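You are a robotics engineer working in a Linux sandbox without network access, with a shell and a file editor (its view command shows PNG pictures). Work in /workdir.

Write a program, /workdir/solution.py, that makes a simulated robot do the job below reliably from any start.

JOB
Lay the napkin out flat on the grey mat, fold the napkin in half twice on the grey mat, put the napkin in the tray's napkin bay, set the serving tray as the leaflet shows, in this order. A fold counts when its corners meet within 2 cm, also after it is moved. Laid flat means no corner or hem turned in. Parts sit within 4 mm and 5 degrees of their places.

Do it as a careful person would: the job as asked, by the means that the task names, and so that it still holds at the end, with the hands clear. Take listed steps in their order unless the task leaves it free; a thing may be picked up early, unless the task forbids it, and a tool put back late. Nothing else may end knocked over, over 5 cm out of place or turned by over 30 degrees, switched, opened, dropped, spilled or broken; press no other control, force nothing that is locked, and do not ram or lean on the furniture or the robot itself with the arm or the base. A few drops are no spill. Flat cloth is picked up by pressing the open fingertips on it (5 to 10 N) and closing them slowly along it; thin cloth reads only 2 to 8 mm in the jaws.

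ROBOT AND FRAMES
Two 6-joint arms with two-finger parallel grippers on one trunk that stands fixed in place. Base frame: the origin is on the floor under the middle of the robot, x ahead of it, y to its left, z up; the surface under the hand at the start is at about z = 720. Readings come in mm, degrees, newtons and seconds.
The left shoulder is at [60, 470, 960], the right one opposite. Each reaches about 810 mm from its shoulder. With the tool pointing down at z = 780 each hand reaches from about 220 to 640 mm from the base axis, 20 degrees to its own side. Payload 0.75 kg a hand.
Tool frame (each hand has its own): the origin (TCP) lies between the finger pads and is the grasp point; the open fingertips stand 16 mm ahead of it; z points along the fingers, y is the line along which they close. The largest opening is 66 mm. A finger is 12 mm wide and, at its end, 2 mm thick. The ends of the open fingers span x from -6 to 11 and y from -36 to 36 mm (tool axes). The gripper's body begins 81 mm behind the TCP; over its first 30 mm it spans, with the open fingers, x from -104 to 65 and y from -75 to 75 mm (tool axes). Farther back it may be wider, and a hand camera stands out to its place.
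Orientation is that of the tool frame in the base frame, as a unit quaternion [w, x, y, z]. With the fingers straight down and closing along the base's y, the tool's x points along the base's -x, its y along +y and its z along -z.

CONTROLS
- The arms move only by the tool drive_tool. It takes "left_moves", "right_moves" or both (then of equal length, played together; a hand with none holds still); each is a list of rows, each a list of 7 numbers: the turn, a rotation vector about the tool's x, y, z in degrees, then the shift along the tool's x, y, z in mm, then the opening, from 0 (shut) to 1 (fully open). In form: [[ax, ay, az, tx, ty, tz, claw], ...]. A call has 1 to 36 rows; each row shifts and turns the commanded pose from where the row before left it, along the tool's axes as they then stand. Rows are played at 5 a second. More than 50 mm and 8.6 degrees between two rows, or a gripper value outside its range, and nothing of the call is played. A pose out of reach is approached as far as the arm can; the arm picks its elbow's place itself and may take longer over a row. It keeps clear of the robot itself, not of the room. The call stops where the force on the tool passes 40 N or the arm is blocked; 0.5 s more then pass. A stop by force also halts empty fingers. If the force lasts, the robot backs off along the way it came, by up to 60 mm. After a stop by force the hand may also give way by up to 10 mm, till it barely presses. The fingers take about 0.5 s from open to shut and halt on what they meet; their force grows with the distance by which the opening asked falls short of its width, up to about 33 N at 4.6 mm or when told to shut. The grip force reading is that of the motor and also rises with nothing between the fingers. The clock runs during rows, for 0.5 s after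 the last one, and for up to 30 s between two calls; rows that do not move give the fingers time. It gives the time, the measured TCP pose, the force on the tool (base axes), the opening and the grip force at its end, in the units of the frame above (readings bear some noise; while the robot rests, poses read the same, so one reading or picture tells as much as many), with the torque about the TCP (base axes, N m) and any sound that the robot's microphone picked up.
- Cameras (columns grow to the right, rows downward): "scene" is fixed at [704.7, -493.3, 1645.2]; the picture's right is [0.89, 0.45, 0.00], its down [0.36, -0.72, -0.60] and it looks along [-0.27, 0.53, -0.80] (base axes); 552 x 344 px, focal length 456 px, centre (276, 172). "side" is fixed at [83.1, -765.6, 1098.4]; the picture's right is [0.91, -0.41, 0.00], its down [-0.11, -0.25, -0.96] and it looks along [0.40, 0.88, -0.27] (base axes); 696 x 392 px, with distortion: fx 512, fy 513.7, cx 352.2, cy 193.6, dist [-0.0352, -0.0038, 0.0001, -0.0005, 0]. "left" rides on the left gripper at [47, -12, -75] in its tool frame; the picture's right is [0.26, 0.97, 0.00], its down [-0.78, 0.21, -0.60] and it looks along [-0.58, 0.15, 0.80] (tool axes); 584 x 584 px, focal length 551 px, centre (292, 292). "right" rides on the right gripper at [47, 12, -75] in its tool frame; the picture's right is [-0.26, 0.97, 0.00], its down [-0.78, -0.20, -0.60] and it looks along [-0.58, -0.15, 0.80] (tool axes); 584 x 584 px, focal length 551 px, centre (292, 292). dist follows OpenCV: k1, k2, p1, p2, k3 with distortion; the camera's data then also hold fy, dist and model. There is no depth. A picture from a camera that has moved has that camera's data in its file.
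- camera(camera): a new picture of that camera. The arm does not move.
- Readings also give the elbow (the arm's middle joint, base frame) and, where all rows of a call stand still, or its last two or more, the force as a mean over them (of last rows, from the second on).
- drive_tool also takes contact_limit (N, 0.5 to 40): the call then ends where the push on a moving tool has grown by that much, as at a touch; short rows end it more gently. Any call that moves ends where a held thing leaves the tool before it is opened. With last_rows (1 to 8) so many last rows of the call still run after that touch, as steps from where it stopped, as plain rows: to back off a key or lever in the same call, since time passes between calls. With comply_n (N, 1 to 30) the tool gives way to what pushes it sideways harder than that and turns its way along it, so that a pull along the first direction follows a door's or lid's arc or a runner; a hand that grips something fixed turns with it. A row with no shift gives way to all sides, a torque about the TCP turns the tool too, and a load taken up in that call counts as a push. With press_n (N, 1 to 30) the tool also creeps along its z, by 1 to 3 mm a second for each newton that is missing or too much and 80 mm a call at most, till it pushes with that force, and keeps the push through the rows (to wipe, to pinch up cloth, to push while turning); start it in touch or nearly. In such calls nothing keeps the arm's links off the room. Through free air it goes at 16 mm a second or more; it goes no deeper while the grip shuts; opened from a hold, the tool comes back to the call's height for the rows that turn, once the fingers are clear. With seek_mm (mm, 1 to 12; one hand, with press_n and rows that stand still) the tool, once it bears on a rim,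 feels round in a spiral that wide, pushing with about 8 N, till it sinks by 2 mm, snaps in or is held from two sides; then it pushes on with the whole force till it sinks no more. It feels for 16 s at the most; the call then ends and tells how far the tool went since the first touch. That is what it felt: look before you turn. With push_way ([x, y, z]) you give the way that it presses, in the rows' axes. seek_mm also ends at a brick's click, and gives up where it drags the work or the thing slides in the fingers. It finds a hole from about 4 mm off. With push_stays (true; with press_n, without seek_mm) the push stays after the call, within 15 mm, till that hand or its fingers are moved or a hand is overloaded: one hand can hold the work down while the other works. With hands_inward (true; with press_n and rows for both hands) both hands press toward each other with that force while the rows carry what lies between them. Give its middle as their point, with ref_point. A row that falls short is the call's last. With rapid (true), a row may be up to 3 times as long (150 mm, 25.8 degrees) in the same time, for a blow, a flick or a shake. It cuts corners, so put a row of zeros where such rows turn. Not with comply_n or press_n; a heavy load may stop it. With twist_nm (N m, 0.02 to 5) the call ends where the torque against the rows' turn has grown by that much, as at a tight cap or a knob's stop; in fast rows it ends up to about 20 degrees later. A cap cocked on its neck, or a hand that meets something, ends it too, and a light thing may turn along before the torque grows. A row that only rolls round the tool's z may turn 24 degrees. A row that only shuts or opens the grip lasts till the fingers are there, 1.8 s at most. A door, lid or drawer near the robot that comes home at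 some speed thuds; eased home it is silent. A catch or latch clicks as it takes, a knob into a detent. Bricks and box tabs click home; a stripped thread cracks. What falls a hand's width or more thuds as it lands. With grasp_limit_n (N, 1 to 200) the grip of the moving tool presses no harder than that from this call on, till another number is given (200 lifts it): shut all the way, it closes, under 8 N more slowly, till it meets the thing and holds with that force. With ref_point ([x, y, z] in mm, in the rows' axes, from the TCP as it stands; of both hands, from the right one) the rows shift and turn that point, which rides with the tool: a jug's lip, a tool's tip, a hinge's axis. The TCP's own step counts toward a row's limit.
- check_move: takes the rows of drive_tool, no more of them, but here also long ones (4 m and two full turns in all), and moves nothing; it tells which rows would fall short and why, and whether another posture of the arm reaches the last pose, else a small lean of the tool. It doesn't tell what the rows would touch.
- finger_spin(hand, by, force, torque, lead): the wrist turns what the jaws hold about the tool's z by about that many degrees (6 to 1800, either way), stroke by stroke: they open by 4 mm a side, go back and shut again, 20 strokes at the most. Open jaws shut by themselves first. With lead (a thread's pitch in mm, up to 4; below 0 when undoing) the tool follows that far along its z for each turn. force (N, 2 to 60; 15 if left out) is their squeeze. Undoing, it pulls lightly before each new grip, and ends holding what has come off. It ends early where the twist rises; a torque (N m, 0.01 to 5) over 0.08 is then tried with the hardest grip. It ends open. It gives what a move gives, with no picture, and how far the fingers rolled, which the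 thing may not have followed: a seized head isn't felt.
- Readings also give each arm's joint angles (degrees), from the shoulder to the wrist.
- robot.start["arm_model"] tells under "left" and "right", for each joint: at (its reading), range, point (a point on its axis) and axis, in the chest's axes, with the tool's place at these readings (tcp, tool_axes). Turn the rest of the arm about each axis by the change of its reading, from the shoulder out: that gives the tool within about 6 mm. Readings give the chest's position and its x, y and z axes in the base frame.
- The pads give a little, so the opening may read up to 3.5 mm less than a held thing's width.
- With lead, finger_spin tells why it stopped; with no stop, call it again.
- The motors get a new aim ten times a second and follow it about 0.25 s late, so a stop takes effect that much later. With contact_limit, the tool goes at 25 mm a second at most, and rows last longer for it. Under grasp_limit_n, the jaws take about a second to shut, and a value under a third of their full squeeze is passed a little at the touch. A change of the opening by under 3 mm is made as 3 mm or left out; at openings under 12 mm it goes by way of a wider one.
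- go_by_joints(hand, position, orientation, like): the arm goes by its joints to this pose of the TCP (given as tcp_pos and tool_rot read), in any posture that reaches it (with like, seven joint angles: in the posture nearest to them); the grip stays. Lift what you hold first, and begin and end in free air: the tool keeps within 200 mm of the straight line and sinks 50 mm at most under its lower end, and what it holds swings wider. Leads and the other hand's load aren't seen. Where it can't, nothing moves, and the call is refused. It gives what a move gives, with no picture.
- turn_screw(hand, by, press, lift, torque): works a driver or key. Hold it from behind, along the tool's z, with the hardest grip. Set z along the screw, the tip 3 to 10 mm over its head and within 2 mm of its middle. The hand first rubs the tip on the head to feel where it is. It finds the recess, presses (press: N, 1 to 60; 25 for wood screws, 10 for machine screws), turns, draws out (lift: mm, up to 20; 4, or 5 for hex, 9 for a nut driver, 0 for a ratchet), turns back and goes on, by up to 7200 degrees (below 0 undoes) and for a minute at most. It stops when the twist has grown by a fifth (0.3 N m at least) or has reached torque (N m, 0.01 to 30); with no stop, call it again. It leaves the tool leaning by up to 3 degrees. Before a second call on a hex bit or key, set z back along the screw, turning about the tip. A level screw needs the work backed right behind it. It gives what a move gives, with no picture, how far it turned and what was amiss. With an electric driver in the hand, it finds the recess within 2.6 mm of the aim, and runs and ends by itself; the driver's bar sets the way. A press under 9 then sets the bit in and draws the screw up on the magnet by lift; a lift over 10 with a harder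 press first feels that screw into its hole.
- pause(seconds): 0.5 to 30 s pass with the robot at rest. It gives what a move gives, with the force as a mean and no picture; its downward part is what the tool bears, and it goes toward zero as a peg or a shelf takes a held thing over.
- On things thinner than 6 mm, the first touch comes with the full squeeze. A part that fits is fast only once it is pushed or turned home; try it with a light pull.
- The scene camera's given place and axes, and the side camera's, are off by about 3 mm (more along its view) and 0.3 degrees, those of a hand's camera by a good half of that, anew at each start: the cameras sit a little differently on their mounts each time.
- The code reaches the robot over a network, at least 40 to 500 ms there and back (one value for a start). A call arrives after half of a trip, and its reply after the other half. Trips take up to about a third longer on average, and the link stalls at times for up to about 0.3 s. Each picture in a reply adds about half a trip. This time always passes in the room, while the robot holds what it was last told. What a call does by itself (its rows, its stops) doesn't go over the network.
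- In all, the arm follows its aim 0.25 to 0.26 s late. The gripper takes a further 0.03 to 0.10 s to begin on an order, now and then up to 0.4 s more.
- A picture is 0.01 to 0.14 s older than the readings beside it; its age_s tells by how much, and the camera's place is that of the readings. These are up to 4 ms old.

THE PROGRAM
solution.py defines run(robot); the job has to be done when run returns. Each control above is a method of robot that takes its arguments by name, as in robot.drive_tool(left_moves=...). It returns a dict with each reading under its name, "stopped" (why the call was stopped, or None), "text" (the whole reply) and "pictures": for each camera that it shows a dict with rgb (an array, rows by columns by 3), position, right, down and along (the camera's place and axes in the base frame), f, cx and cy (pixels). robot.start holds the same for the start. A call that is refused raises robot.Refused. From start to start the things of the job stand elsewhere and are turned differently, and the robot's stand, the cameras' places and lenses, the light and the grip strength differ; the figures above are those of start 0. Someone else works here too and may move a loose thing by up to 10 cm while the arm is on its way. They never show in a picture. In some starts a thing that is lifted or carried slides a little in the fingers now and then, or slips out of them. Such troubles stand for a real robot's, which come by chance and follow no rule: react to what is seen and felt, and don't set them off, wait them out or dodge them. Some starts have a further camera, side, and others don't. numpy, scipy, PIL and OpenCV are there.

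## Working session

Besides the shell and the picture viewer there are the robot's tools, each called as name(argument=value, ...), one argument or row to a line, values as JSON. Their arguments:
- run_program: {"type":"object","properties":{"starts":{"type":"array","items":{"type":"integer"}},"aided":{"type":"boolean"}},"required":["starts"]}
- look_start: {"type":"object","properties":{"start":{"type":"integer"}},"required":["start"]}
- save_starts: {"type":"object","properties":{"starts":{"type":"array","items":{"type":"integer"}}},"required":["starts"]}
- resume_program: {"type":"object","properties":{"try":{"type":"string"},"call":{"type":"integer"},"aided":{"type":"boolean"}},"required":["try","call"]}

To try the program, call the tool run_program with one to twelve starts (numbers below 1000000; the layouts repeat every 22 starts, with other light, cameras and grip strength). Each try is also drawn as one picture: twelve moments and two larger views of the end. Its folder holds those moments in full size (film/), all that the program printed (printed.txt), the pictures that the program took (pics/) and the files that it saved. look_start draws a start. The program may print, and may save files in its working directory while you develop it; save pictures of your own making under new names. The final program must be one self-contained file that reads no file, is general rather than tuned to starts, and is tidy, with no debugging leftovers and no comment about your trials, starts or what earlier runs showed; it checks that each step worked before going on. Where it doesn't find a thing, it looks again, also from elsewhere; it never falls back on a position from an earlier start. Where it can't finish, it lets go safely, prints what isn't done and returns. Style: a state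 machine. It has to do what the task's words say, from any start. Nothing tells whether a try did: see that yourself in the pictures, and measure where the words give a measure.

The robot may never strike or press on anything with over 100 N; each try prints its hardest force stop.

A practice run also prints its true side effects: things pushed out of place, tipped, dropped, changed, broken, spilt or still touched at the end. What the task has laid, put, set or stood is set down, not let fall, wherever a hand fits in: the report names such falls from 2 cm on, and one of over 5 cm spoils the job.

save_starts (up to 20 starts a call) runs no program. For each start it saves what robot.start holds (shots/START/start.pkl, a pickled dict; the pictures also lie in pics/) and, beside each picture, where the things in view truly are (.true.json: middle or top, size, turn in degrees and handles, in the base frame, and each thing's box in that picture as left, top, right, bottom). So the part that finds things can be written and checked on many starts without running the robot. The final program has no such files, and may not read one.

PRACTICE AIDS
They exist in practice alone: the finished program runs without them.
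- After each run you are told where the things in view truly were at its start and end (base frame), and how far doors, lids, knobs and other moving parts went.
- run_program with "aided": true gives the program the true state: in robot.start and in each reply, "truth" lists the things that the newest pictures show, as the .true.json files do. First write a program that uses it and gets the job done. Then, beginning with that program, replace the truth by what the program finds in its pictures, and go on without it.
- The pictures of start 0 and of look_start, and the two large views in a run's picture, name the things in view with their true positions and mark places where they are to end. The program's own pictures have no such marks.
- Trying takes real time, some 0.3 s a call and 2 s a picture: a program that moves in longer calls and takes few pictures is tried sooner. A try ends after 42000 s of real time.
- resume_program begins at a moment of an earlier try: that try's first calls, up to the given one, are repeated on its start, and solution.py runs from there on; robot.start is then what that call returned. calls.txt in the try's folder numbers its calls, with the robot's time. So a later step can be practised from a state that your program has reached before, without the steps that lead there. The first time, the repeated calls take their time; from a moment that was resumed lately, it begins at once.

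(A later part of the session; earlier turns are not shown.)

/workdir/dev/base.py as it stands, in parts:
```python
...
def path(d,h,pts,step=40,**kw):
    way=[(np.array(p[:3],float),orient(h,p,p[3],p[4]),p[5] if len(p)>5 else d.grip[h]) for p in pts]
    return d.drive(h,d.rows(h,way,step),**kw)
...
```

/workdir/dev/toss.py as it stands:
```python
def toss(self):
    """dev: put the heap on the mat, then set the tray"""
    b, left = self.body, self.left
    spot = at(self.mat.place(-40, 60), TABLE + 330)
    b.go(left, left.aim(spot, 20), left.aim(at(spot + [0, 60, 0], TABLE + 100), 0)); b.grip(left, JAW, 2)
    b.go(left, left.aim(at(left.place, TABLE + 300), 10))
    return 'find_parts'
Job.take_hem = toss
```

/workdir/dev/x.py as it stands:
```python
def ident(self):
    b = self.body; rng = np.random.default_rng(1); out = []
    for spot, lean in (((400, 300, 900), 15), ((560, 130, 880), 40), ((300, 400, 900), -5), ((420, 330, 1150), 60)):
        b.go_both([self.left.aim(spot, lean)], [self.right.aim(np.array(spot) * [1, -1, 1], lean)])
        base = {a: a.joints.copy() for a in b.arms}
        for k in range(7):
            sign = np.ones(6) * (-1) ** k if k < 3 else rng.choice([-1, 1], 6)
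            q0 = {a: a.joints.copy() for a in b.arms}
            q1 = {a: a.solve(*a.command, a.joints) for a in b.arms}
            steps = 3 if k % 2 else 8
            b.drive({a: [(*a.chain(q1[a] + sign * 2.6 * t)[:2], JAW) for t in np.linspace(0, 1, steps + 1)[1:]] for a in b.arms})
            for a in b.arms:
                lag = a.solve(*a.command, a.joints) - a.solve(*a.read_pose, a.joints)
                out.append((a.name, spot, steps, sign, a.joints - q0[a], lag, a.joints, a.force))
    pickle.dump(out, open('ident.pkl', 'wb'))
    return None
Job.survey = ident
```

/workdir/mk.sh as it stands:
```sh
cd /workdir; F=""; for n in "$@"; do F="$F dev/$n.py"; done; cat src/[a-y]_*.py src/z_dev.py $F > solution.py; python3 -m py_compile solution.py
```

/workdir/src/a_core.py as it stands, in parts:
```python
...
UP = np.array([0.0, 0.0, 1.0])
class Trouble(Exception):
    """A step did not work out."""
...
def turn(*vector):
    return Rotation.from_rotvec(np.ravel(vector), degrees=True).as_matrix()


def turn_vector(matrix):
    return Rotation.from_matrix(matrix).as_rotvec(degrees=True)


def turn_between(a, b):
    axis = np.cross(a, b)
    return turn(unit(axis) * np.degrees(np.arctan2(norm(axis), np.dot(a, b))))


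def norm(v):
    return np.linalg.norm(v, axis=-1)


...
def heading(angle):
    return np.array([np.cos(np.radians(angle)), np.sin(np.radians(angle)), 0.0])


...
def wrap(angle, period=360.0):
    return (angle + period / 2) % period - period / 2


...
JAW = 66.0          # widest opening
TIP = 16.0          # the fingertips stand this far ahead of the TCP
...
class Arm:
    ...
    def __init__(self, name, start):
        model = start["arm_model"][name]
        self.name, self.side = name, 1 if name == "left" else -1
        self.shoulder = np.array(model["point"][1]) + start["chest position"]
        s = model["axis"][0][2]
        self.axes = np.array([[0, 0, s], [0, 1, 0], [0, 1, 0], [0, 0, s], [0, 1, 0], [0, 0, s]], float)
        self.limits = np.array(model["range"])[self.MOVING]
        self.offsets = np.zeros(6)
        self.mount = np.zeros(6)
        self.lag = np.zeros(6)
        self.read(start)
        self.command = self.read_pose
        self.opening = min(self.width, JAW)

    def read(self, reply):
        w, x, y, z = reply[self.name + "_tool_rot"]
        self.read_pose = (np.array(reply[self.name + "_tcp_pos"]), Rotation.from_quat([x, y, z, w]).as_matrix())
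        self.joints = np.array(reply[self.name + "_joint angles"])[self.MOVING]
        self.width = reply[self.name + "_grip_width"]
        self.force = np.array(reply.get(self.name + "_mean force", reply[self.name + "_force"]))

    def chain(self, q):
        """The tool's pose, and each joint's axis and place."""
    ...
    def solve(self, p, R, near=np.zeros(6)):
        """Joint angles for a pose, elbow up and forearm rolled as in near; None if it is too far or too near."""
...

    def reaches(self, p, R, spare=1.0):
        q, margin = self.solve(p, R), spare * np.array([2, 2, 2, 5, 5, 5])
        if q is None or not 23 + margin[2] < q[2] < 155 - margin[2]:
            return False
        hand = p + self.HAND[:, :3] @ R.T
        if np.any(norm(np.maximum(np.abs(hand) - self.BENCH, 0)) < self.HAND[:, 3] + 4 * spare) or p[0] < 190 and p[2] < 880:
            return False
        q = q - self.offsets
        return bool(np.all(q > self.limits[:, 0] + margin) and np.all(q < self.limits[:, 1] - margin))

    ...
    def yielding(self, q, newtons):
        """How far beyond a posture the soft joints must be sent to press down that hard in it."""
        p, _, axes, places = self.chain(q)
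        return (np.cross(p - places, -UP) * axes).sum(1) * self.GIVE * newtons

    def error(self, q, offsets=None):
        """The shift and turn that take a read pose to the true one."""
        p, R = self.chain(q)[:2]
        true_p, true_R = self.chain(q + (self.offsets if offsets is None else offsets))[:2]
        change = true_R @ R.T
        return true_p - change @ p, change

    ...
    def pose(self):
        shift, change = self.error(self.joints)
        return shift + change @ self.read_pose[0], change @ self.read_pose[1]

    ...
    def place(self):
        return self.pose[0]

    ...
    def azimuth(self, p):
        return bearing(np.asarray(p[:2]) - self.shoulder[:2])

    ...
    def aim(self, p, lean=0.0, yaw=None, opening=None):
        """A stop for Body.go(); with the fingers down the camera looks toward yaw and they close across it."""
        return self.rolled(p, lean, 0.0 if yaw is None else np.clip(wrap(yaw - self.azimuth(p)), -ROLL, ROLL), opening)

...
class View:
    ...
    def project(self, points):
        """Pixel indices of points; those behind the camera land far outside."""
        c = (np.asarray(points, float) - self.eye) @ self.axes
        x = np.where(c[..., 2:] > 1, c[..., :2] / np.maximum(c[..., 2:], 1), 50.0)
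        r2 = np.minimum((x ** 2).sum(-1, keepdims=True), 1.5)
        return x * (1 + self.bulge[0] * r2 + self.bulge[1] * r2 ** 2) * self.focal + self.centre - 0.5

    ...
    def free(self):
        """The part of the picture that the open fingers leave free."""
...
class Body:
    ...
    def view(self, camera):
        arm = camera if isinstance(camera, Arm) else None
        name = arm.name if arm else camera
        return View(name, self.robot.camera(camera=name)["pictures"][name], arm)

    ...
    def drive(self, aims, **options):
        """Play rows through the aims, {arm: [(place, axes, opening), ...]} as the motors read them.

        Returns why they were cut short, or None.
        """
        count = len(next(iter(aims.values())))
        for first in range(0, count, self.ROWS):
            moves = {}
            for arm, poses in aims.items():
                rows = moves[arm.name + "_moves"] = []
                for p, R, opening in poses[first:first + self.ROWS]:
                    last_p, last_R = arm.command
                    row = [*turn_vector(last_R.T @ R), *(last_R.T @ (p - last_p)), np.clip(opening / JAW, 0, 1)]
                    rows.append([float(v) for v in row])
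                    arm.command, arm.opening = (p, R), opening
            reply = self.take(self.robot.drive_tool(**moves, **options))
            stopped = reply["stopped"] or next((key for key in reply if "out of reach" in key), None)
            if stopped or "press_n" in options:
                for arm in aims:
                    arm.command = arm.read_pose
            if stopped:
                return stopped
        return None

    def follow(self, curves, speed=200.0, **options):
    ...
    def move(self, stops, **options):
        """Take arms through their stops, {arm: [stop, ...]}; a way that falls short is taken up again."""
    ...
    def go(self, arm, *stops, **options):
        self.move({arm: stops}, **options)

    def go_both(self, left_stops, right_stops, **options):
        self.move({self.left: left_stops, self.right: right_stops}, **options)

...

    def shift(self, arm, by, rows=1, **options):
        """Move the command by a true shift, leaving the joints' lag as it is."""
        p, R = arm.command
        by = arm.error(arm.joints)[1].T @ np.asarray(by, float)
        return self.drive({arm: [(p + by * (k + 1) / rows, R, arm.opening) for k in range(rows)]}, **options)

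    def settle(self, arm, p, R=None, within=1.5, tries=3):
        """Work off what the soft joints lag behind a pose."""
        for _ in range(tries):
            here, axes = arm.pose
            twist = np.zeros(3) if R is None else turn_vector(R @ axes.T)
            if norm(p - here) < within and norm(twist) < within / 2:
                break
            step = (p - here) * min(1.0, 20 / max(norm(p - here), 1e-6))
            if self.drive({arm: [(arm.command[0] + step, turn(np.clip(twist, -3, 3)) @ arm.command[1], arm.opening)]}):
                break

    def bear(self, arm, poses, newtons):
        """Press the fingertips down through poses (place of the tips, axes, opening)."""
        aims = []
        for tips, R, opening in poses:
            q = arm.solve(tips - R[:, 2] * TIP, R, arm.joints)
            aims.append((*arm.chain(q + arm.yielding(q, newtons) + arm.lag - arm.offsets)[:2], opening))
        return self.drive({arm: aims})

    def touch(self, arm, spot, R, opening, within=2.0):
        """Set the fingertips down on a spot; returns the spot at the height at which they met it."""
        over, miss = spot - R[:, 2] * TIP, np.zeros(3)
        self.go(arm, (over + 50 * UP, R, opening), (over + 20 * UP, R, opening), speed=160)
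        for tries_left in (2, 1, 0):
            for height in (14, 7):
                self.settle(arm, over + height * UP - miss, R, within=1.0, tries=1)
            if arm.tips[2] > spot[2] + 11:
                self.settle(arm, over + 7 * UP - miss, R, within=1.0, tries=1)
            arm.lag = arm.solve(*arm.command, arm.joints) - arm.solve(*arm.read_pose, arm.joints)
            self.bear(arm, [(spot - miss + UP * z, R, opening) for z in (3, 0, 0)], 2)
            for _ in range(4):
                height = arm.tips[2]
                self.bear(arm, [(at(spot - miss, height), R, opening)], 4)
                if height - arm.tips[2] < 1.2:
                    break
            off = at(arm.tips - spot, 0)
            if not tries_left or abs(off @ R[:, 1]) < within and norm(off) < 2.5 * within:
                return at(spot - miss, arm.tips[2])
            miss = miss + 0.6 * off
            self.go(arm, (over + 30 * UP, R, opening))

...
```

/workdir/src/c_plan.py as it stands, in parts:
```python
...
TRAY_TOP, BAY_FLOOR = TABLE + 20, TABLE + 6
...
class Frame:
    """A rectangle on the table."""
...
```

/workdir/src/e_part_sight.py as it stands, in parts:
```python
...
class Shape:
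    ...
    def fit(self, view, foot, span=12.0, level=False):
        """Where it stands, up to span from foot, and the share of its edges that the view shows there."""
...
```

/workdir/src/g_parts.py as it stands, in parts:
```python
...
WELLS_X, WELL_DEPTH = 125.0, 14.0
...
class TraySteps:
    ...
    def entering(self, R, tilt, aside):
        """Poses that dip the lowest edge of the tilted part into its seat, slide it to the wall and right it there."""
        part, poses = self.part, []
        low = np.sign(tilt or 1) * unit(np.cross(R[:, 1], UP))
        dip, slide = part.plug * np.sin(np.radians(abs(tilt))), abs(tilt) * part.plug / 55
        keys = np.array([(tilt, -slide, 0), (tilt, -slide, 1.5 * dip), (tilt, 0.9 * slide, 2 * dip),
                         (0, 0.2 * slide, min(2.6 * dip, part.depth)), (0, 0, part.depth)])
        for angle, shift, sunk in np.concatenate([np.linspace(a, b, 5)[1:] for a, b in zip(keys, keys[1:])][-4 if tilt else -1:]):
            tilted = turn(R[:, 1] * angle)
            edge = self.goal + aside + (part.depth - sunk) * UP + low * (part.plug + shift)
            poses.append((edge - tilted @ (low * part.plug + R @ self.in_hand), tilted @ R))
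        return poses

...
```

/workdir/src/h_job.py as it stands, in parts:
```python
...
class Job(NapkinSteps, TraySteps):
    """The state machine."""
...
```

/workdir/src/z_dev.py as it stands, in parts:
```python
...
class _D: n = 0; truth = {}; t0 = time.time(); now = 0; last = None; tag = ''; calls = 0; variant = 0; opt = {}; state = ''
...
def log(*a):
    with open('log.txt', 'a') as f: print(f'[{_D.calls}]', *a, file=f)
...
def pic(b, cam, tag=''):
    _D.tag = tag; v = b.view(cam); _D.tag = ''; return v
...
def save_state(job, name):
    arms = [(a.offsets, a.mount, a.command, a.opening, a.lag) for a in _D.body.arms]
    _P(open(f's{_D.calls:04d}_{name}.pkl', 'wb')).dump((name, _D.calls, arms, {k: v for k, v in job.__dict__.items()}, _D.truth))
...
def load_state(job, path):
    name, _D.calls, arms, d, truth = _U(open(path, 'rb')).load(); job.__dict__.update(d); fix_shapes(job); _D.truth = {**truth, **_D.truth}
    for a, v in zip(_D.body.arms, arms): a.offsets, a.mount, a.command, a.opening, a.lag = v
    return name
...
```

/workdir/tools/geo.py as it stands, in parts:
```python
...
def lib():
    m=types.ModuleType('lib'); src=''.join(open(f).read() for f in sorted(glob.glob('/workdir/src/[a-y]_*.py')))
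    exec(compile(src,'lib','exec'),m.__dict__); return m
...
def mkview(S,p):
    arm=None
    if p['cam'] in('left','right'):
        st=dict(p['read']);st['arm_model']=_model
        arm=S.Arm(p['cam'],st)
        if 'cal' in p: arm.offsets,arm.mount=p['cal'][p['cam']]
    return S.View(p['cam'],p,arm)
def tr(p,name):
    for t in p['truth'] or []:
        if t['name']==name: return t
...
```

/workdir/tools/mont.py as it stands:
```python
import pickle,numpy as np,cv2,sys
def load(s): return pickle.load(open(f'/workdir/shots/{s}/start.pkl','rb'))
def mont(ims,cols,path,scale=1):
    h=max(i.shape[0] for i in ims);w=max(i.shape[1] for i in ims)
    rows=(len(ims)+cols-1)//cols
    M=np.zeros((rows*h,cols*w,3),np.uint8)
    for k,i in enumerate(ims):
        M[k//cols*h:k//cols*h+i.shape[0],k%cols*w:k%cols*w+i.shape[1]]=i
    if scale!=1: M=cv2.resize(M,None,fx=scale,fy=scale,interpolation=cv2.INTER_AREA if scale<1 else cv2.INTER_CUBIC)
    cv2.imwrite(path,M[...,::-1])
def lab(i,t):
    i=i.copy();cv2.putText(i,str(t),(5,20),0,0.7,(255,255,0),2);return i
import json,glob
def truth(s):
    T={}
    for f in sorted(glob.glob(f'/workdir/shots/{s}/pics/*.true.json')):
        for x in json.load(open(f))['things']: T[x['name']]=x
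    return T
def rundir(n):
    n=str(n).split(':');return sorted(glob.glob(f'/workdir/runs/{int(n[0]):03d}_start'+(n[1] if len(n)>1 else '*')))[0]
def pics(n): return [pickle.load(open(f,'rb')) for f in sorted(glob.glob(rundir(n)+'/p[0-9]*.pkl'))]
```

```bash
cd /workdir; cp -r src src_171; python3 - <<'E'
import re
f='src/a_core.py'; s=open(f).read()
s=s.replace("""        self.lag = np.zeros(6)
        self.read(start)""","""        self.lag, self.slack = np.zeros(6), np.zeros(6)
        self.read(start)""")
s=s.replace('''    def error(self, q, offsets=None):''','''    def play(self, q):
        """How far friction holds each joint behind its aim; the shoulder's grows with its load."""
        return np.array([0.12, 0.07 + 0.00175 * norm((self.chain(q)[3][5] - self.shoulder)[:2]), 0.41, 0.18, 0.25, 0.12])

    def row(self, p, R, opening):
        """The row that moves the command on to a pose; slack keeps which way each joint was last pulled."""
        (last_p, last_R), self.command, self.opening = self.command, (p, R), opening
        before, after = self.solve(last_p, last_R, self.joints), self.solve(p, R, self.joints)
        if before is not None and after is not None:
            self.slack = np.clip(self.slack + wrap(after - before) / self.play(after), -1, 1)
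        return [float(v) for v in (*turn_vector(last_R.T @ R), *(last_R.T @ (p - last_p)), np.clip(opening / JAW, 0, 1))]

    def gauge(self):
        """Note how far the joints lag behind their aims; the hand must be free."""
        ahead, behind = self.solve(*self.command, self.joints), self.solve(*self.read_pose, self.joints)
        if ahead is None or behind is None:
            raise Trouble(f"the {self.name} arm is stretched too far")
        self.lag = ahead - behind

    def error(self, q, offsets=None):''')
s=s.replace('''            moves = {}
            for arm, poses in aims.items():
                rows = moves[arm.name + "_moves"] = []
                for p, R, opening in poses[first:first + self.ROWS]:
                    last_p, last_R = arm.command
                    row = [*turn_vector(last_R.T @ R), *(last_R.T @ (p - last_p)), np.clip(opening / JAW, 0, 1)]
                    rows.append([float(v) for v in row])
                    arm.command, arm.opening = (p, R), opening
''','''            moves = {arm.name + "_moves": [arm.row(*pose) for pose in poses[first:first + self.ROWS]] for arm, poses in aims.items()}
''')
s=s.replace('''            if stopped or "press_n" in options:
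                for arm in aims:
                    arm.command = arm.read_pose
            if stopped:
                return stopped''','''            if stopped:
                for arm in aims:
                    arm.command, arm.slack = arm.read_pose, np.zeros(6)
                return stopped''')
s=s.replace('''            arm.lag = arm.solve(*arm.command, arm.joints) - arm.solve(*arm.read_pose, arm.joints)
            self.bear(arm, [(spot - miss''','''            arm.gauge()
            self.bear(arm, [(spot - miss''')
a=s.index('    def shift(self, arm, by'); b=s.index('    def settle(')
s=s[:a]+'''    def play_joints(self, arm, aims):
        """Send the motors through (joint angles, opening), in as many rows as that takes."""
        poses = [(*arm.command, arm.opening)]
        for q, opening in aims:
            (last_p, last_R, last_opening), (p, R) = poses[-1], arm.chain(q - arm.offsets)[:2]
            twist = turn_vector(R @ last_R.T)
            for share in np.linspace(0, 1, 2 + int(max(norm(p - last_p) / self.ROW_MM, norm(twist) / self.ROW_DEGREES)))[1:]:
                poses.append((last_p + (p - last_p) * share, turn(twist * share) @ last_R, last_opening + (opening - last_opening) * share))
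        return self.drive({arm: poses[1:]})

    def trace(self, arm, poses, newtons=0.0):
        """Take a free hand exactly through poses (place, axes): each joint is sent ahead by its play, the way it turns."""
        arm.gauge()
        last, pulled, aims = arm.solve(*arm.pose, arm.joints), arm.slack, []
        play = arm.play(last)
        sag = arm.lag - play * pulled
        for p, R in poses:
            q = arm.posture(p, R)
            moved = np.abs(q - last) > 0.05
            pulled, last = np.where(moved, np.sign(q - last), pulled), np.where(moved, q, last)
            arm.lag = sag + play * pulled
            aims.append((last + arm.yielding(q, newtons) + arm.lag, arm.opening))
        return self.play_joints(arm, aims)

'''+s[b:]
a=s.index('        aims = []\n        for tips, R, opening in poses:'); b=s.index('    def touch(')
s=s[:a]+'''        postures = [(arm.posture(tips - R[:, 2] * TIP, R), opening) for tips, R, opening in poses]
        return self.play_joints(arm, [(q + arm.yielding(q, newtons) + arm.lag, opening) for q, opening in postures])

'''+s[b:]
s=s.replace('''    def reaches(self, p, R, spare=1.0):''','''    def posture(self, p, R):
        """The joint angles for a pose close to the present one."""
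        q = self.solve(p, R, self.joints)
        if q is None:
            raise Trouble(f"the {self.name} hand cannot reach {np.round(p)}")
        return q

    def reaches(self, p, R, spare=1.0):''')
s=s.replace('''        ahead, behind = self.solve(*self.command, self.joints), self.solve(*self.read_pose, self.joints)
        if ahead is None or behind is None:
            raise Trouble(f"the {self.name} arm is stretched too far")
        self.lag = ahead - behind
''','''        self.lag = self.posture(*self.command) - self.posture(*self.read_pose)
''')
open(f,'w').write(s)
E
cp dev/toss.py dev/x.py; cat >> dev/x.py <<'E'

def trace(self, tag):
    part, arm = self.part, self.move[0]
    pic(self.body, arm, 'tr')
    p, R = arm.pose
    out = heading(arm.azimuth(self.goal)); B = np.array([out, np.cross(UP, out), UP])
    t, tray = _D.truth[part.name], _D.truth['serving tray']
    up = R @ self.upright
    w = Frame(tray['centre'], tray['yaw'] + 90, (1, 1)).place(WELLS_X, part.seat, TRAY_TOP)
    log('   tr', tag, 'est foot-rim', B @ (p + R @ self.in_hand - self.goal - part.depth * UP), 'tilt', np.degrees(B @ up)[:2], 'F', B @ arm.force,
        '| true', B @ (np.array(t['centre']) - up * part.height / 2 - w), t['tilt'], tray['centre'][:2], tray['yaw'])
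def set_trace(self):
    body, part, (arm, way) = self.body, self.part, self.move
    e = arm.place + arm.pose[1] @ self.in_hand; f = part.shape.fit(body.view(arm), e, 6); self.in_hand = (f[0] - arm.place) @ arm.pose[1]
    R = turn_between(way[-1][1] @ self.upright, UP) @ way[-1][1]
    trace(self, 'carried')
    for tilt in (-10, 0, -10, 0):
        poses = self.entering(R, tilt, np.zeros(3))
        (first, R0) = poses[0]
        body.go(arm, (first + 16 * UP, R0, None), speed=80)
        for h in (10, 6):
            body.trace(arm, [(first + (h + 2) * UP, R0), (first + h * UP, R0)]); log('     at', arm.place - first - h * UP, turn_vector(arm.pose[1] @ R0.T), arm.slack)
        trace(self, 'over')
        body.trace(arm, [(first + 3 * UP, R0)] + poses, 1.5)
        trace(self, 'in')
        body.go(arm, (arm.place + 25 * UP, arm.pose[1], None), speed=80)
    return None
Job.set_trace = set_trace
E
python3 - <<'E'
f='/workdir/src/z_dev.py'; s=open(f).read()
s=s.replace("arms = [(a.offsets, a.mount, a.command, a.opening, a.lag) for","arms = [(a.offsets, a.mount, a.command, a.opening, a.lag, a.slack) for")
s=s.replace("a.offsets, a.mount, a.command, a.opening, a.lag = v","a.offsets, a.mount, a.command, a.opening, a.lag, a.slack = (*v, np.zeros(6))[:6]")
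open(f,'w').write(s)
f='/workdir/src/g_parts.py'; s=open(f).read()
s=s.replace("(0, 0.2 * slide, min(2.6 * dip, part.depth)), (0, 0, part.depth)])","(0, 0.7 * slide, min(2.6 * dip, part.depth - 2)), (0, 0.4 * slide, part.depth)])")
open(f,'w').write(s)
E
sh mk.sh main x; python3 tools/q.py set_trace "[(168,10,'set_part',0,{}),(168,0,'set_part',0,{})]" "{'troubles':0}"
```

```text
168_start10 71
168_start0 73
```

resume_program(
  try="168_start10",
  call=71,
  aided=true,
)

```text
start 10: the program ran to its end; ended at 150 s after 30 calls; force stops 0; side effects: table salt is still touched; picture: runs/172_start10/film.png
truly, at the start (base frame, mm): napkin middle [393.0, 200.0, 747.0], its own corners [[318.0, 310.0, 727.0], [327.0, 138.0, 727.0], [386.0, 191.0, 797.0], [496.0, 282.0, 727.0]], 21% lying open; grey mat top [518.0, 570.0, 720.0], turned -90.0 degrees; tray's napkin bay top [384.0, 209.0, 726.0], turned -98.0 degrees; serving tray middle [423.0, 203.0, 730.0], turned -98.0 degrees; oil cruet middle [350.0, -143.0, 767.0], turned 151.0 degrees; yellow stopper middle [411.0, -47.0, 733.0], turned -2.0 degrees; salt pot middle [269.0, -73.0, 743.0], turned 100.0 degrees; blue lid middle [573.0, -166.0, 732.0], turned -26.0 degrees; oregano pot middle [427.0, -177.0, 743.0], turned 14.0 degrees; green lid middle [478.0, -9.0, 732.0], turned 55.0 degrees; pepper pot middle [255.0, -151.0, 743.0], turned -120.0 degrees; black lid middle [566.0, -64.0, 732.0], turned -8.0 degrees; brown carton back wall middle [368.0, -665.0, 731.0], turned to 178.0 degrees (shut 90.0, open 0.0); brown carton back top flap middle [454.0, -665.0, 731.0], turned to 0.0 degrees (shut 90.0, open 0.0); brown carton right wall middle [368.0, -700.0, 724.0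], turned to 2.0 degrees (shut 90.0, open 0.0); brown carton back bottom flap middle [281.0, -665.0, 731.0], turned to 0.0 degrees (shut 90.0, open 0.0)
truly, at the end (base frame, mm): napkin middle [494.0, 617.0, 730.0], its own corners [[435.0, 672.0, 722.0], [508.0, 674.0, 721.0], [455.0, 371.0, 723.0], [522.0, 569.0, 722.0]], 35% lying open; grey mat top [518.0, 570.0, 720.0], turned -90.0 degrees; tray's napkin bay top [379.0, 210.0, 726.0], turned -97.0 degrees; serving tray middle [419.0, 204.0, 730.0], turned -97.0 degrees; oil cruet middle [350.0, -143.0, 767.0], turned 151.0 degrees; yellow stopper middle [411.0, -47.0, 733.0], turned -2.0 degrees; salt pot middle [549.0, 217.0, 771.0], turned -180.0 degrees; blue lid middle [573.0, -166.0, 732.0], turned -26.0 degrees; oregano pot middle [427.0, -177.0, 743.0], turned 14.0 degrees; green lid middle [478.0, -9.0, 732.0], turned 55.0 degrees; pepper pot middle [255.0, -151.0, 743.0], turned -120.0 degrees; black lid middle [566.0, -64.0, 732.0], turned -8.0 degrees; tray leaflet middle [766.0, 28.0, 853.0], turned -89.0 degrees; brown carton left bottom flap middle [285.0, -490.0, 728.0], turned to 0.0 degrees (shut 90.0, open 0.0); olive oil tin middle [312.0, -325.0, 740.0], turned 0.0 degrees; brown carton left wall middle [368.0, -490.0, 728.0], turned to 2.0 degrees (shut 90.0, open 0.0)
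truly, parts that move: brown carton back wall turns from 90 (shut) to 0 (open) degrees: 178 at the start, 178 to 178 on the way, 178 at the end; brown carton back top flap turns from 90 (shut) to 0 (open) degrees: 0 at the start, 0 to 0 on the way, 0 at the end; brown carton right wall turns from 90 (shut) to 0 (open) degrees: 2 at the start, 2 to 2 on the way, 2 at the end; brown carton back bottom flap turns from 90 (shut) to 0 (open) degrees: 0 at the start, 0 to 0 on the way, 0 at the end; brown carton left bottom flap turns from 90 (shut) to 0 (open) degrees: 0 at the start, 0 to 0 on the way, 0 at the end; brown carton left wall turns from 90 (shut) to 0 (open) degrees: 2 at the start, 2 to 2 on the way, 2 at the end
```

resume_program(
  try="168_start0",
  call=73,
  aided=true,
)

```text
start 0: the program ran to its end; ended at 174 s after 30 calls; force stops 0; side effects: table salt is still touched; picture: runs/173_start0/film.png
truly, at the start (base frame, mm): napkin middle [333.0, 119.0, 747.0], its own corners [[267.0, 235.0, 727.0], [263.0, 62.0, 727.0], [325.0, 111.0, 797.0], [442.0, 194.0, 727.0]], 21% lying open; grey mat top [468.0, 520.0, 720.0], turned -90.0 degrees; serving tray middle [363.0, 120.0, 730.0], turned -102.0 degrees; oil cruet middle [547.0, -129.0, 767.0], turned -163.0 degrees; yellow stopper middle [545.0, -200.0, 733.0], turned -137.0 degrees; salt pot middle [290.0, -90.0, 743.0], turned 93.0 degrees; blue lid middle [442.0, -228.0, 732.0], turned -61.0 degrees; oregano pot middle [417.0, -126.0, 743.0], turned -5.0 degrees; green lid middle [299.0, -188.0, 732.0], turned -81.0 degrees; pepper pot middle [219.0, -120.0, 743.0], turned 157.0 degrees; black lid middle [228.0, -198.0, 732.0], turned -110.0 degrees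; caper jar middle [393.0, -375.0, 753.0], turned -90.0 degrees; olive oil tin middle [262.0, -375.0, 740.0], turned 0.0 degrees; sea salt box middle [483.0, -370.0, 740.0], turned -86.0 degrees; tray leaflet middle [732.0, -8.0, 853.0], turned -90.0 degrees
truly, at the end (base frame, mm): napkin middle [445.0, 594.0, 737.0], its own corners [[456.0, 730.0, 755.0], [466.0, 631.0, 720.0], [445.0, 392.0, 721.0], [413.0, 496.0, 727.0]], 25% lying open; grey mat top [468.0, 520.0, 720.0], turned -90.0 degrees; tray's napkin bay top [319.0, 130.0, 726.0], turned -102.0 degrees; serving tray middle [358.0, 122.0, 730.0], turned -102.0 degrees; oil cruet middle [547.0, -129.0, 767.0], turned -163.0 degrees; yellow stopper middle [545.0, -200.0, 733.0], turned -137.0 degrees; salt pot middle [489.0, 126.0, 769.0], turned 101.0 degrees; blue lid middle [442.0, -228.0, 732.0], turned -61.0 degrees; oregano pot middle [417.0, -126.0, 743.0], turned -5.0 degrees; green lid middle [299.0, -188.0, 732.0], turned -81.0 degrees; pepper pot middle [219.0, -120.0, 743.0], turned 157.0 degrees; black lid middle [228.0, -198.0, 732.0], turned -110.0 degrees; tray leaflet middle [732.0, -8.0, 853.0], turned -90.0 degrees; caper jar middle [393.0, -375.0, 753.0], turned -90.0 degrees; olive oil tin middle [262.0, -375.0, 740.0], turned 0.0 degrees; brown carton left top flap middle [400.0, -540.0, 728.0], turned to 0.0 degrees (shut 90.0, open 0.0)
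truly, parts that move: brown carton left top flap turns from 90 (shut) to 0 (open) degrees: 0 at the start, 0 to 0 on the way, 0 at the end
```

```bash
cd /workdir; for r in 172_start10 173_start0; do cat runs/$r/log.txt | sed 's/  */ /g' | cut -c1-200; done
```

```text
[71] options {'troubles': 0, 'start': 10, 'state': '/workdir/runs/168_start10/s0071_set_part.pkl', 'begin': 'set_trace'}
[71] == set_trace t=0 real=0
[73] tr carried est foot-rim [-0.5 -0.5 29.4] tilt [0.3 0. ] F [-0.6 0.1 1.6] | true [ 1.2 -1. 27. ] 1 [423.0, 203.0] -98.0
[75] at [-1.3 -0.2 -2.1] [-0.1 0.1 0. ] [-1. 1. 1. 1. -1. -1.]
[76] at [ 0.3 -0.9 3.8] [-0.1 -0.1 -0.2] [-1. 1. -1. 1. -1. -1.]
[77] tr over est foot-rim [ 4.2 -1.9 12.2] tilt [-9.4 3.5] F [-6.9 -1. 2.4] | true [ 5.1 -2.4 10.4] 10 [423.0, 203.0] -98.0
[79] tr in est foot-rim [ -0. 1.4 -12. ] tilt [-0.2 -0.4] F [-13.8 0.8 7.6] | true [ 2.3 -0.4 -14. ] 0 [422.0, 204.0] -98.0
[82] at [-2. -1.1 -3.7] [ 0.2 0.5 -0.1] [ 1. 1. -1. 1. -1. -1.]
[83] at [-1.6 1.8 -2.3] [0.2 0.3 0.2] [-1. 1. 1. 1. -1. -1.]
[84] tr over est foot-rim [-2.5 0.9 0.2] tilt [ 0.3 -0.1] F [0.1 0.2 2.8] | true [ 1.6 0.4 -2. ] 1 [420.0, 204.0] -98.0
[86] tr in est foot-rim [ 6. 0.3 -0.4] tilt [-1.1 0.2] F [-14.6 0.2 14.4] | true [ 2.7 -0.6 -1. ] 2 [426.0, 202.0] -98.0
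[89] at [-0.9 1.1 -2.1] [-0. -0. 0.3] [-1. 1. 1. 1. -1. -1.]
[90] at [ 2.3 -0.6 2.5] [-0.1 -0.3 -0.4] [-1. 1. -1. 1. -1. -1.]
[91] tr over est foot-rim [ 6. -0.7 10.9] tilt [-9.7 3.4] F [-7.9 -1. 1.2] | true [ 4.3 -0.6 9.4] 10 [424.0, 202.0] -98.0
[93] tr in est foot-rim [ -2.2 1.1 -12.8] tilt [-0.2 -0. ] F [-9.9 -0.4 3.9] | true [ 0.5 0.8 -14. ] 0 [421.0, 204.0] -98.0
[96] at [-1.1 -1.7 -3.9] [-0.2 0.2 0.3] [ 1. 1. -1. 1. -1. -1.]
[97] at [2.3 2.2 1.1] [ 0.2 -0.3 0.1] [-1. 1. -1. -1. -1. -1.]
[98] tr over est foot-rim [1.2 3.3 3.6] tilt [-0.1 -0.3] F [-8.4 0.2 2.6] | true [7.1 1.8 2. ] 0 [419.0, 204.0] -97.0
[100] tr in est foot-rim [4.6 0.5 0.8] tilt [-1.1 0.2] F [-8.8 0.7 19.2] | true [ 9.7 -0.6 0. ] 0 [419.0, 204.0] -97.0
[101] == end t=150.4 real=61
[73] options {'troubles': 0, 'start': 0, 'state': '/workdir/runs/168_start0/s0073_set_part.pkl', 'begin': 'set_trace'}
[73] == set_trace t=0 real=0
[75] tr carried est foot-rim [-4.9 -2.2 11.8] tilt [1.8 0.1] F [-0.9 0.6 -3.5] | true [-3.5 -2.9 10. ] 2 [363.0, 120.0] -102.0
[77] at [-1.4 2.8 -3.7] [ 0.1 -0.2 -0.4] [-1. 1. 1. -1. -1. -1.]
[78] at [ 2. -2.5 5.6] [-0.4 -0.4 0.1] [ 1. 1. -1. -1. -1. 1.]
[79] tr over est foot-rim [ 7.2 -0.7 14.1] tilt [-10.5 0.1] F [-9. -0.1 1.4] | true [ 8. -1.5 12.4] 10 [363.0, 120.0] -102.0
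[81] tr in est foot-rim [ -0.5 0.5 -12.2] tilt [-0.2 0.2] F [-11. 0.5 4.5] | true [ 1.8 -0.6 -14. ] 0 [362.0, 121.0] -102.0
[84] at [-1.2 -0.2 -3.6] [0.2 0.4 0. ] [ 1. 1. 1. -1. -1. 1.]
[85] at [-0.1 -0.2 -0.9] [-0. -0.3 -0.1] [-1. 1. 1. -1. -1. 1.]
[86] tr over est foot-rim [ 0.2 -0.1 1.6] tilt [-0.2 -0.1] F [ 4.5 -0.2 2.1] | true [ 4.7 -0.8 0. ] 0 [360.0, 122.0] -102.0
[88] tr in est foot-rim [ 4.5 -0.2 1.3] tilt [-0.9 0.4] F [-9.1 -1. 17.5] | true [ 8.5 -0.6 0. ] 1 [360.0, 122.0] -102.0
[91] at [-0.8 0.4 -3.4] [ 0.1 -0.1 0.2] [ 1. 1. 1. -1. -1. 1.]
[92] at [ 1.8 -1.4 3.9] [-0.3 0.2 0.1] [-1. 1. -1. 1. -1. -1.]
[93] tr over est foot-rim [ 6. -0.2 12.3] tilt [-10. 0.4] F [-7.8 -0. 1.2] | true [10.8 -0.5 10.4] 10 [360.0, 122.0] -102.0
[95] tr in est foot-rim [ -1.5 -0.3 -12.4] tilt [-0.2 -0.2] F [-12.6 1.5 8. ] | true [ 1.8 -0.4 -14. ] 0 [361.0, 121.0] -102.0
[98] at [-1. 1.7 -4. ] [ 0.4 0.1 -0.3] [-0.8 1. 1. -1. -1. -1. ]
[99] at [ 1.4 -1. 3.1] [-0.1 -0.1 0.3] [-0.8 1. -1. 1. -1. 1. ]
[100] tr over est foot-rim [1.8 0.1 5.6] tilt [-0.1 0. ] F [-8.6 -0.2 1.6] | true [8.4 0.9 4. ] 0 [358.0, 122.0] -102.0
[102] tr in est foot-rim [ 4. -0.4 1.5] tilt [-1.1 0.1] F [-9.1 0.3 22.1] | true [9.4 0.1 0. ] 0 [358.0, 122.0] -102.0
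[103] == end t=173.6 real=67
```

```bash
cd /workdir; cp dev/x.py dev/x_trace.py; cat > dev/x.py <<'E'
def ident(self):
    b = self.body
    spot, lean = (520, 160, 880), 25
    b.go_both([self.left.aim(spot, lean)], [self.right.aim(np.array(spot) * [1, -1, 1], lean)])
    q1 = {a: a.solve(*a.command, a.joints) for a in b.arms}
    q0 = {a: a.solve(*a.read_pose, a.joints) for a in b.arms}
    seq = [1, 2, 3, 2.6, 2.2, 1.8, 1.4, 1.0, 0.6, 0.2, 0.6, 1.0, 1.4, 1.8, 2.2, 2.6, 3.0, 1.2, 3.0, 1.2, 3.0, 2.2, 3.0]
    for t in seq:
        b.drive({self.left: [(*self.left.chain(q1[self.left] + t * np.array([0, 1, 0, 0, 0, 0]))[:2], JAW)],
                 self.right: [(*self.right.chain(q1[self.right] + t * np.array([0.5, 0, 0.7, 0, 0.5, 0]))[:2], JAW)]})
        np.set_printoptions(precision=2)
        log(t, *[a.solve(*a.read_pose, a.joints) - q0[a] for a in b.arms])
    return None
Job.survey = ident
E
sh mk.sh main x; echo '{"all":{"troubles":0,"real":2400},"queue":[]}' > plan.json
```

```text
(no output)
```

run_program(
  starts=[0],
  aided=true,
)

```text
start 0: the program ran to its end; ended at 25 s after 24 calls; force stops 0; side effects: none; picture: runs/174_start0/film.png
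truly, at the start (base frame, mm): napkin middle [333.0, 119.0, 747.0], its own corners [[267.0, 235.0, 727.0], [263.0, 62.0, 727.0], [325.0, 111.0, 797.0], [442.0, 194.0, 727.0]], 21% lying open; grey mat top [468.0, 520.0, 720.0], turned -90.0 degrees; serving tray middle [363.0, 120.0, 730.0], turned -102.0 degrees; oil cruet middle [547.0, -129.0, 767.0], turned -163.0 degrees; yellow stopper middle [545.0, -200.0, 733.0], turned -137.0 degrees; salt pot middle [290.0, -90.0, 743.0], turned 93.0 degrees; blue lid middle [442.0, -228.0, 732.0], turned -61.0 degrees; oregano pot middle [417.0, -126.0, 743.0], turned -5.0 degrees; green lid middle [299.0, -188.0, 732.0], turned -81.0 degrees; pepper pot middle [219.0, -120.0, 743.0], turned 157.0 degrees; black lid middle [228.0, -198.0, 732.0], turned -110.0 degrees; caper jar middle [393.0, -375.0, 753.0], turned -90.0 degrees; olive oil tin middle [262.0, -375.0, 740.0], turned 0.0 degrees; sea salt box middle [483.0, -370.0, 740.0], turned -86.0 degrees; tray leaflet middle [732.0, -8.0, 853.0], turned -90.0 degrees
truly, at the end (base frame, mm): napkin middle [333.0, 119.0, 747.0], its own corners [[267.0, 235.0, 727.0], [263.0, 62.0, 727.0], [325.0, 111.0, 797.0], [442.0, 194.0, 727.0]], 21% lying open; grey mat top [468.0, 520.0, 720.0], turned -90.0 degrees; serving tray middle [363.0, 120.0, 730.0], turned -102.0 degrees; oil cruet middle [547.0, -129.0, 767.0], turned -163.0 degrees; yellow stopper middle [545.0, -200.0, 733.0], turned -137.0 degrees; salt pot middle [290.0, -90.0, 743.0], turned 93.0 degrees; blue lid middle [442.0, -228.0, 732.0], turned -61.0 degrees; oregano pot middle [417.0, -126.0, 743.0], turned -5.0 degrees; green lid middle [299.0, -188.0, 732.0], turned -81.0 degrees; pepper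 pot middle [219.0, -120.0, 743.0], turned 157.0 degrees; black lid middle [228.0, -198.0, 732.0], turned -110.0 degrees; sea salt box middle [483.0, -370.0, 740.0], turned -86.0 degrees; caper jar middle [393.0, -375.0, 753.0], turned -90.0 degrees; tray leaflet middle [732.0, -8.0, 853.0], turned -90.0 degrees; shipping label middle [543.0, -495.0, 795.0], turned -90.0 degrees; olive oil tin middle [262.0, -375.0, 740.0], turned 0.0 degrees
```

```bash
cd /workdir; cat runs/174_start0/log.txt | sed 's/  */ /g' | cut -c1-200
```

```text
[0] options {'troubles': 0, 'real': 2400}
[0] == survey t=0 real=0
[2] 1 [-0. 1.22 -0.22 0.28 0.04 -0.11] [ 0.14 0.04 0.7 0.2 -0.04 -0.43]
[3] 2 [-0. 2.21 -0.37 0.26 0.29 -0.18] [ 0.74 0.02 1.35 -0.03 0.56 -0.11]
[4] 3 [-0.02 3.25 -0.42 0.51 0.15 -0.52] [ 1.25 0.11 2.41 0.16 0.93 -0.24]
[5] 2.6 [ 0.02 3.28 -0.55 0.16 0.3 -0.28] [ 1.3 0.1 2.47 0.06 1.14 -0.09]
[6] 2.2 [-0.01 3.3 -0.65 0.27 0.6 -0.35] [ 0.99 0.16 2.18 0.37 1.21 -0.63]
[7] 1.8 [-0.02 3.24 -0.53 0.31 0.29 -0.28] [ 0.92 0.2 2.04 0.34 0.84 -0.57]
[8] 1.4 [-0.08 3.23 -0.55 0.51 -0.1 -0.38] [ 0.61 0.2 1.74 0.49 0.78 -0.86]
[9] 1.0 [-0.02 2.94 -0.53 0.22 0.1 -0.03] [ 0.6 0.13 1.62 0.03 0.55 -0.25]
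[10] 0.6 [-0.09 2.5 -0.62 0.36 0.38 -0.3 ] [ 0.28 0.19 1.08 0.2 0.41 -0.34]
[11] 0.2 [-0.07 2.08 -0.45 0.18 0.19 -0.3 ] [ 0.07 0.21 0.83 0.36 0.13 -0.31]
[12] 0.6 [-0.04 2.07 -0.5 0.13 0.24 -0.13] [ 0.06 0.21 0.82 0.19 0.04 -0.36]
[13] 1.0 [-0.02 2.03 -0.47 -0.03 -0.09 -0.05] [ 0.15 0.23 0.82 0.22 0.14 -0.4 ]
[14] 1.4 [-0.03 2.04 -0.44 -0.02 -0.13 -0.06] [0.43 0.3 1.08 0.06 0.64 0.01]
[15] 1.8 [-0.09 2.1 -0.55 0.32 0.1 -0.46] [ 0.58 0.25 1.23 -0.08 0.7 0.02]
[16] 2.2 [-0.11 2.24 -0.42 0.46 -0.18 -0.42] [ 0.82 0.26 1.7 -0.08 0.71 -0.07]
[17] 2.6 [-0.09 2.76 -0.47 0.46 0.19 -0.37] [ 1.13 0.3 1.75 -0.22 1.35 0.14]
[18] 3.0 [-0.07 3.04 -0.42 0.4 -0.25 -0.31] [ 1.24 0.38 2.11 -0.07 1.24 -0.07]
[19] 1.2 [-0.08 3.08 -0.4 0.17 -0.02 -0.17] [0.67 0.23 1.92 0.02 0.37 0.09]
[20] 3.0 [-0.11 3.08 -0.3 0.39 -0.15 -0.45] [ 1.15 0.29 1.92 0.27 1.33 -0.4 ]
[21] 1.2 [-0.09 2.99 -0.31 0.33 -0.16 -0.39] [ 0.59 0.32 1.34 0.23 0.83 -0.12]
[22] 3.0 [-0.07 3.09 -0.35 0.22 0.01 -0.19] [ 1.23 0.34 1.83 0.21 1.28 -0.4 ]
[23] 2.2 [-0.05 3.2 -0.31 0.12 0.14 -0.07] [ 1.22 0.35 1.82 -0.11 1.2 0.16]
[24] 3.0 [-0.05 3.23 -0.39 0.13 0.19 -0.07] [ 1.29 0.37 1.95 -0.1 1.16 0.22]
[24] == end t=25.1 real=23
```

```bash
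cd /workdir; cat > tools/leaf.py <<'E'
import sys;sys.path.insert(0,'/workdir/tools')
from geo import *
S=lib(); ims=[]
for r in sys.argv[1:]:
    best=[]
    for p in pics(r):
        t=tr(p,'tray leaflet')
        if not t or p['cam'] not in('left','right'): continue
        v=mkview(S,p); c=np.array(t['centre']); a=np.radians(t['yaw']+90)
        side=np.array([-np.sin(a),np.cos(a),0]); up=np.array([np.cos(a)*0.3,np.sin(a)*0.3,0.954])
        X=c-np.arange(-330,330,0.7)[None,:,None]*side-np.arange(-170,170,0.7)[:,None,None]*up
        u=v.project(X).astype(np.float32); ok=((u>0)&(u<584)).all(-1).mean()
        best.append((ok/S.norm(c-v.eye)**0.5,cv2.remap(v.rgb,u[...,0],u[...,1],cv2.INTER_CUBIC)))
    best.sort(key=lambda b:-b[0]); ims+= [b[1] for b in best[:2]]
mont(ims,2,'/workdir/view/m.png',1)
E
python3 tools/leaf.py 168:9 168:3
```

```text
(no output)
```

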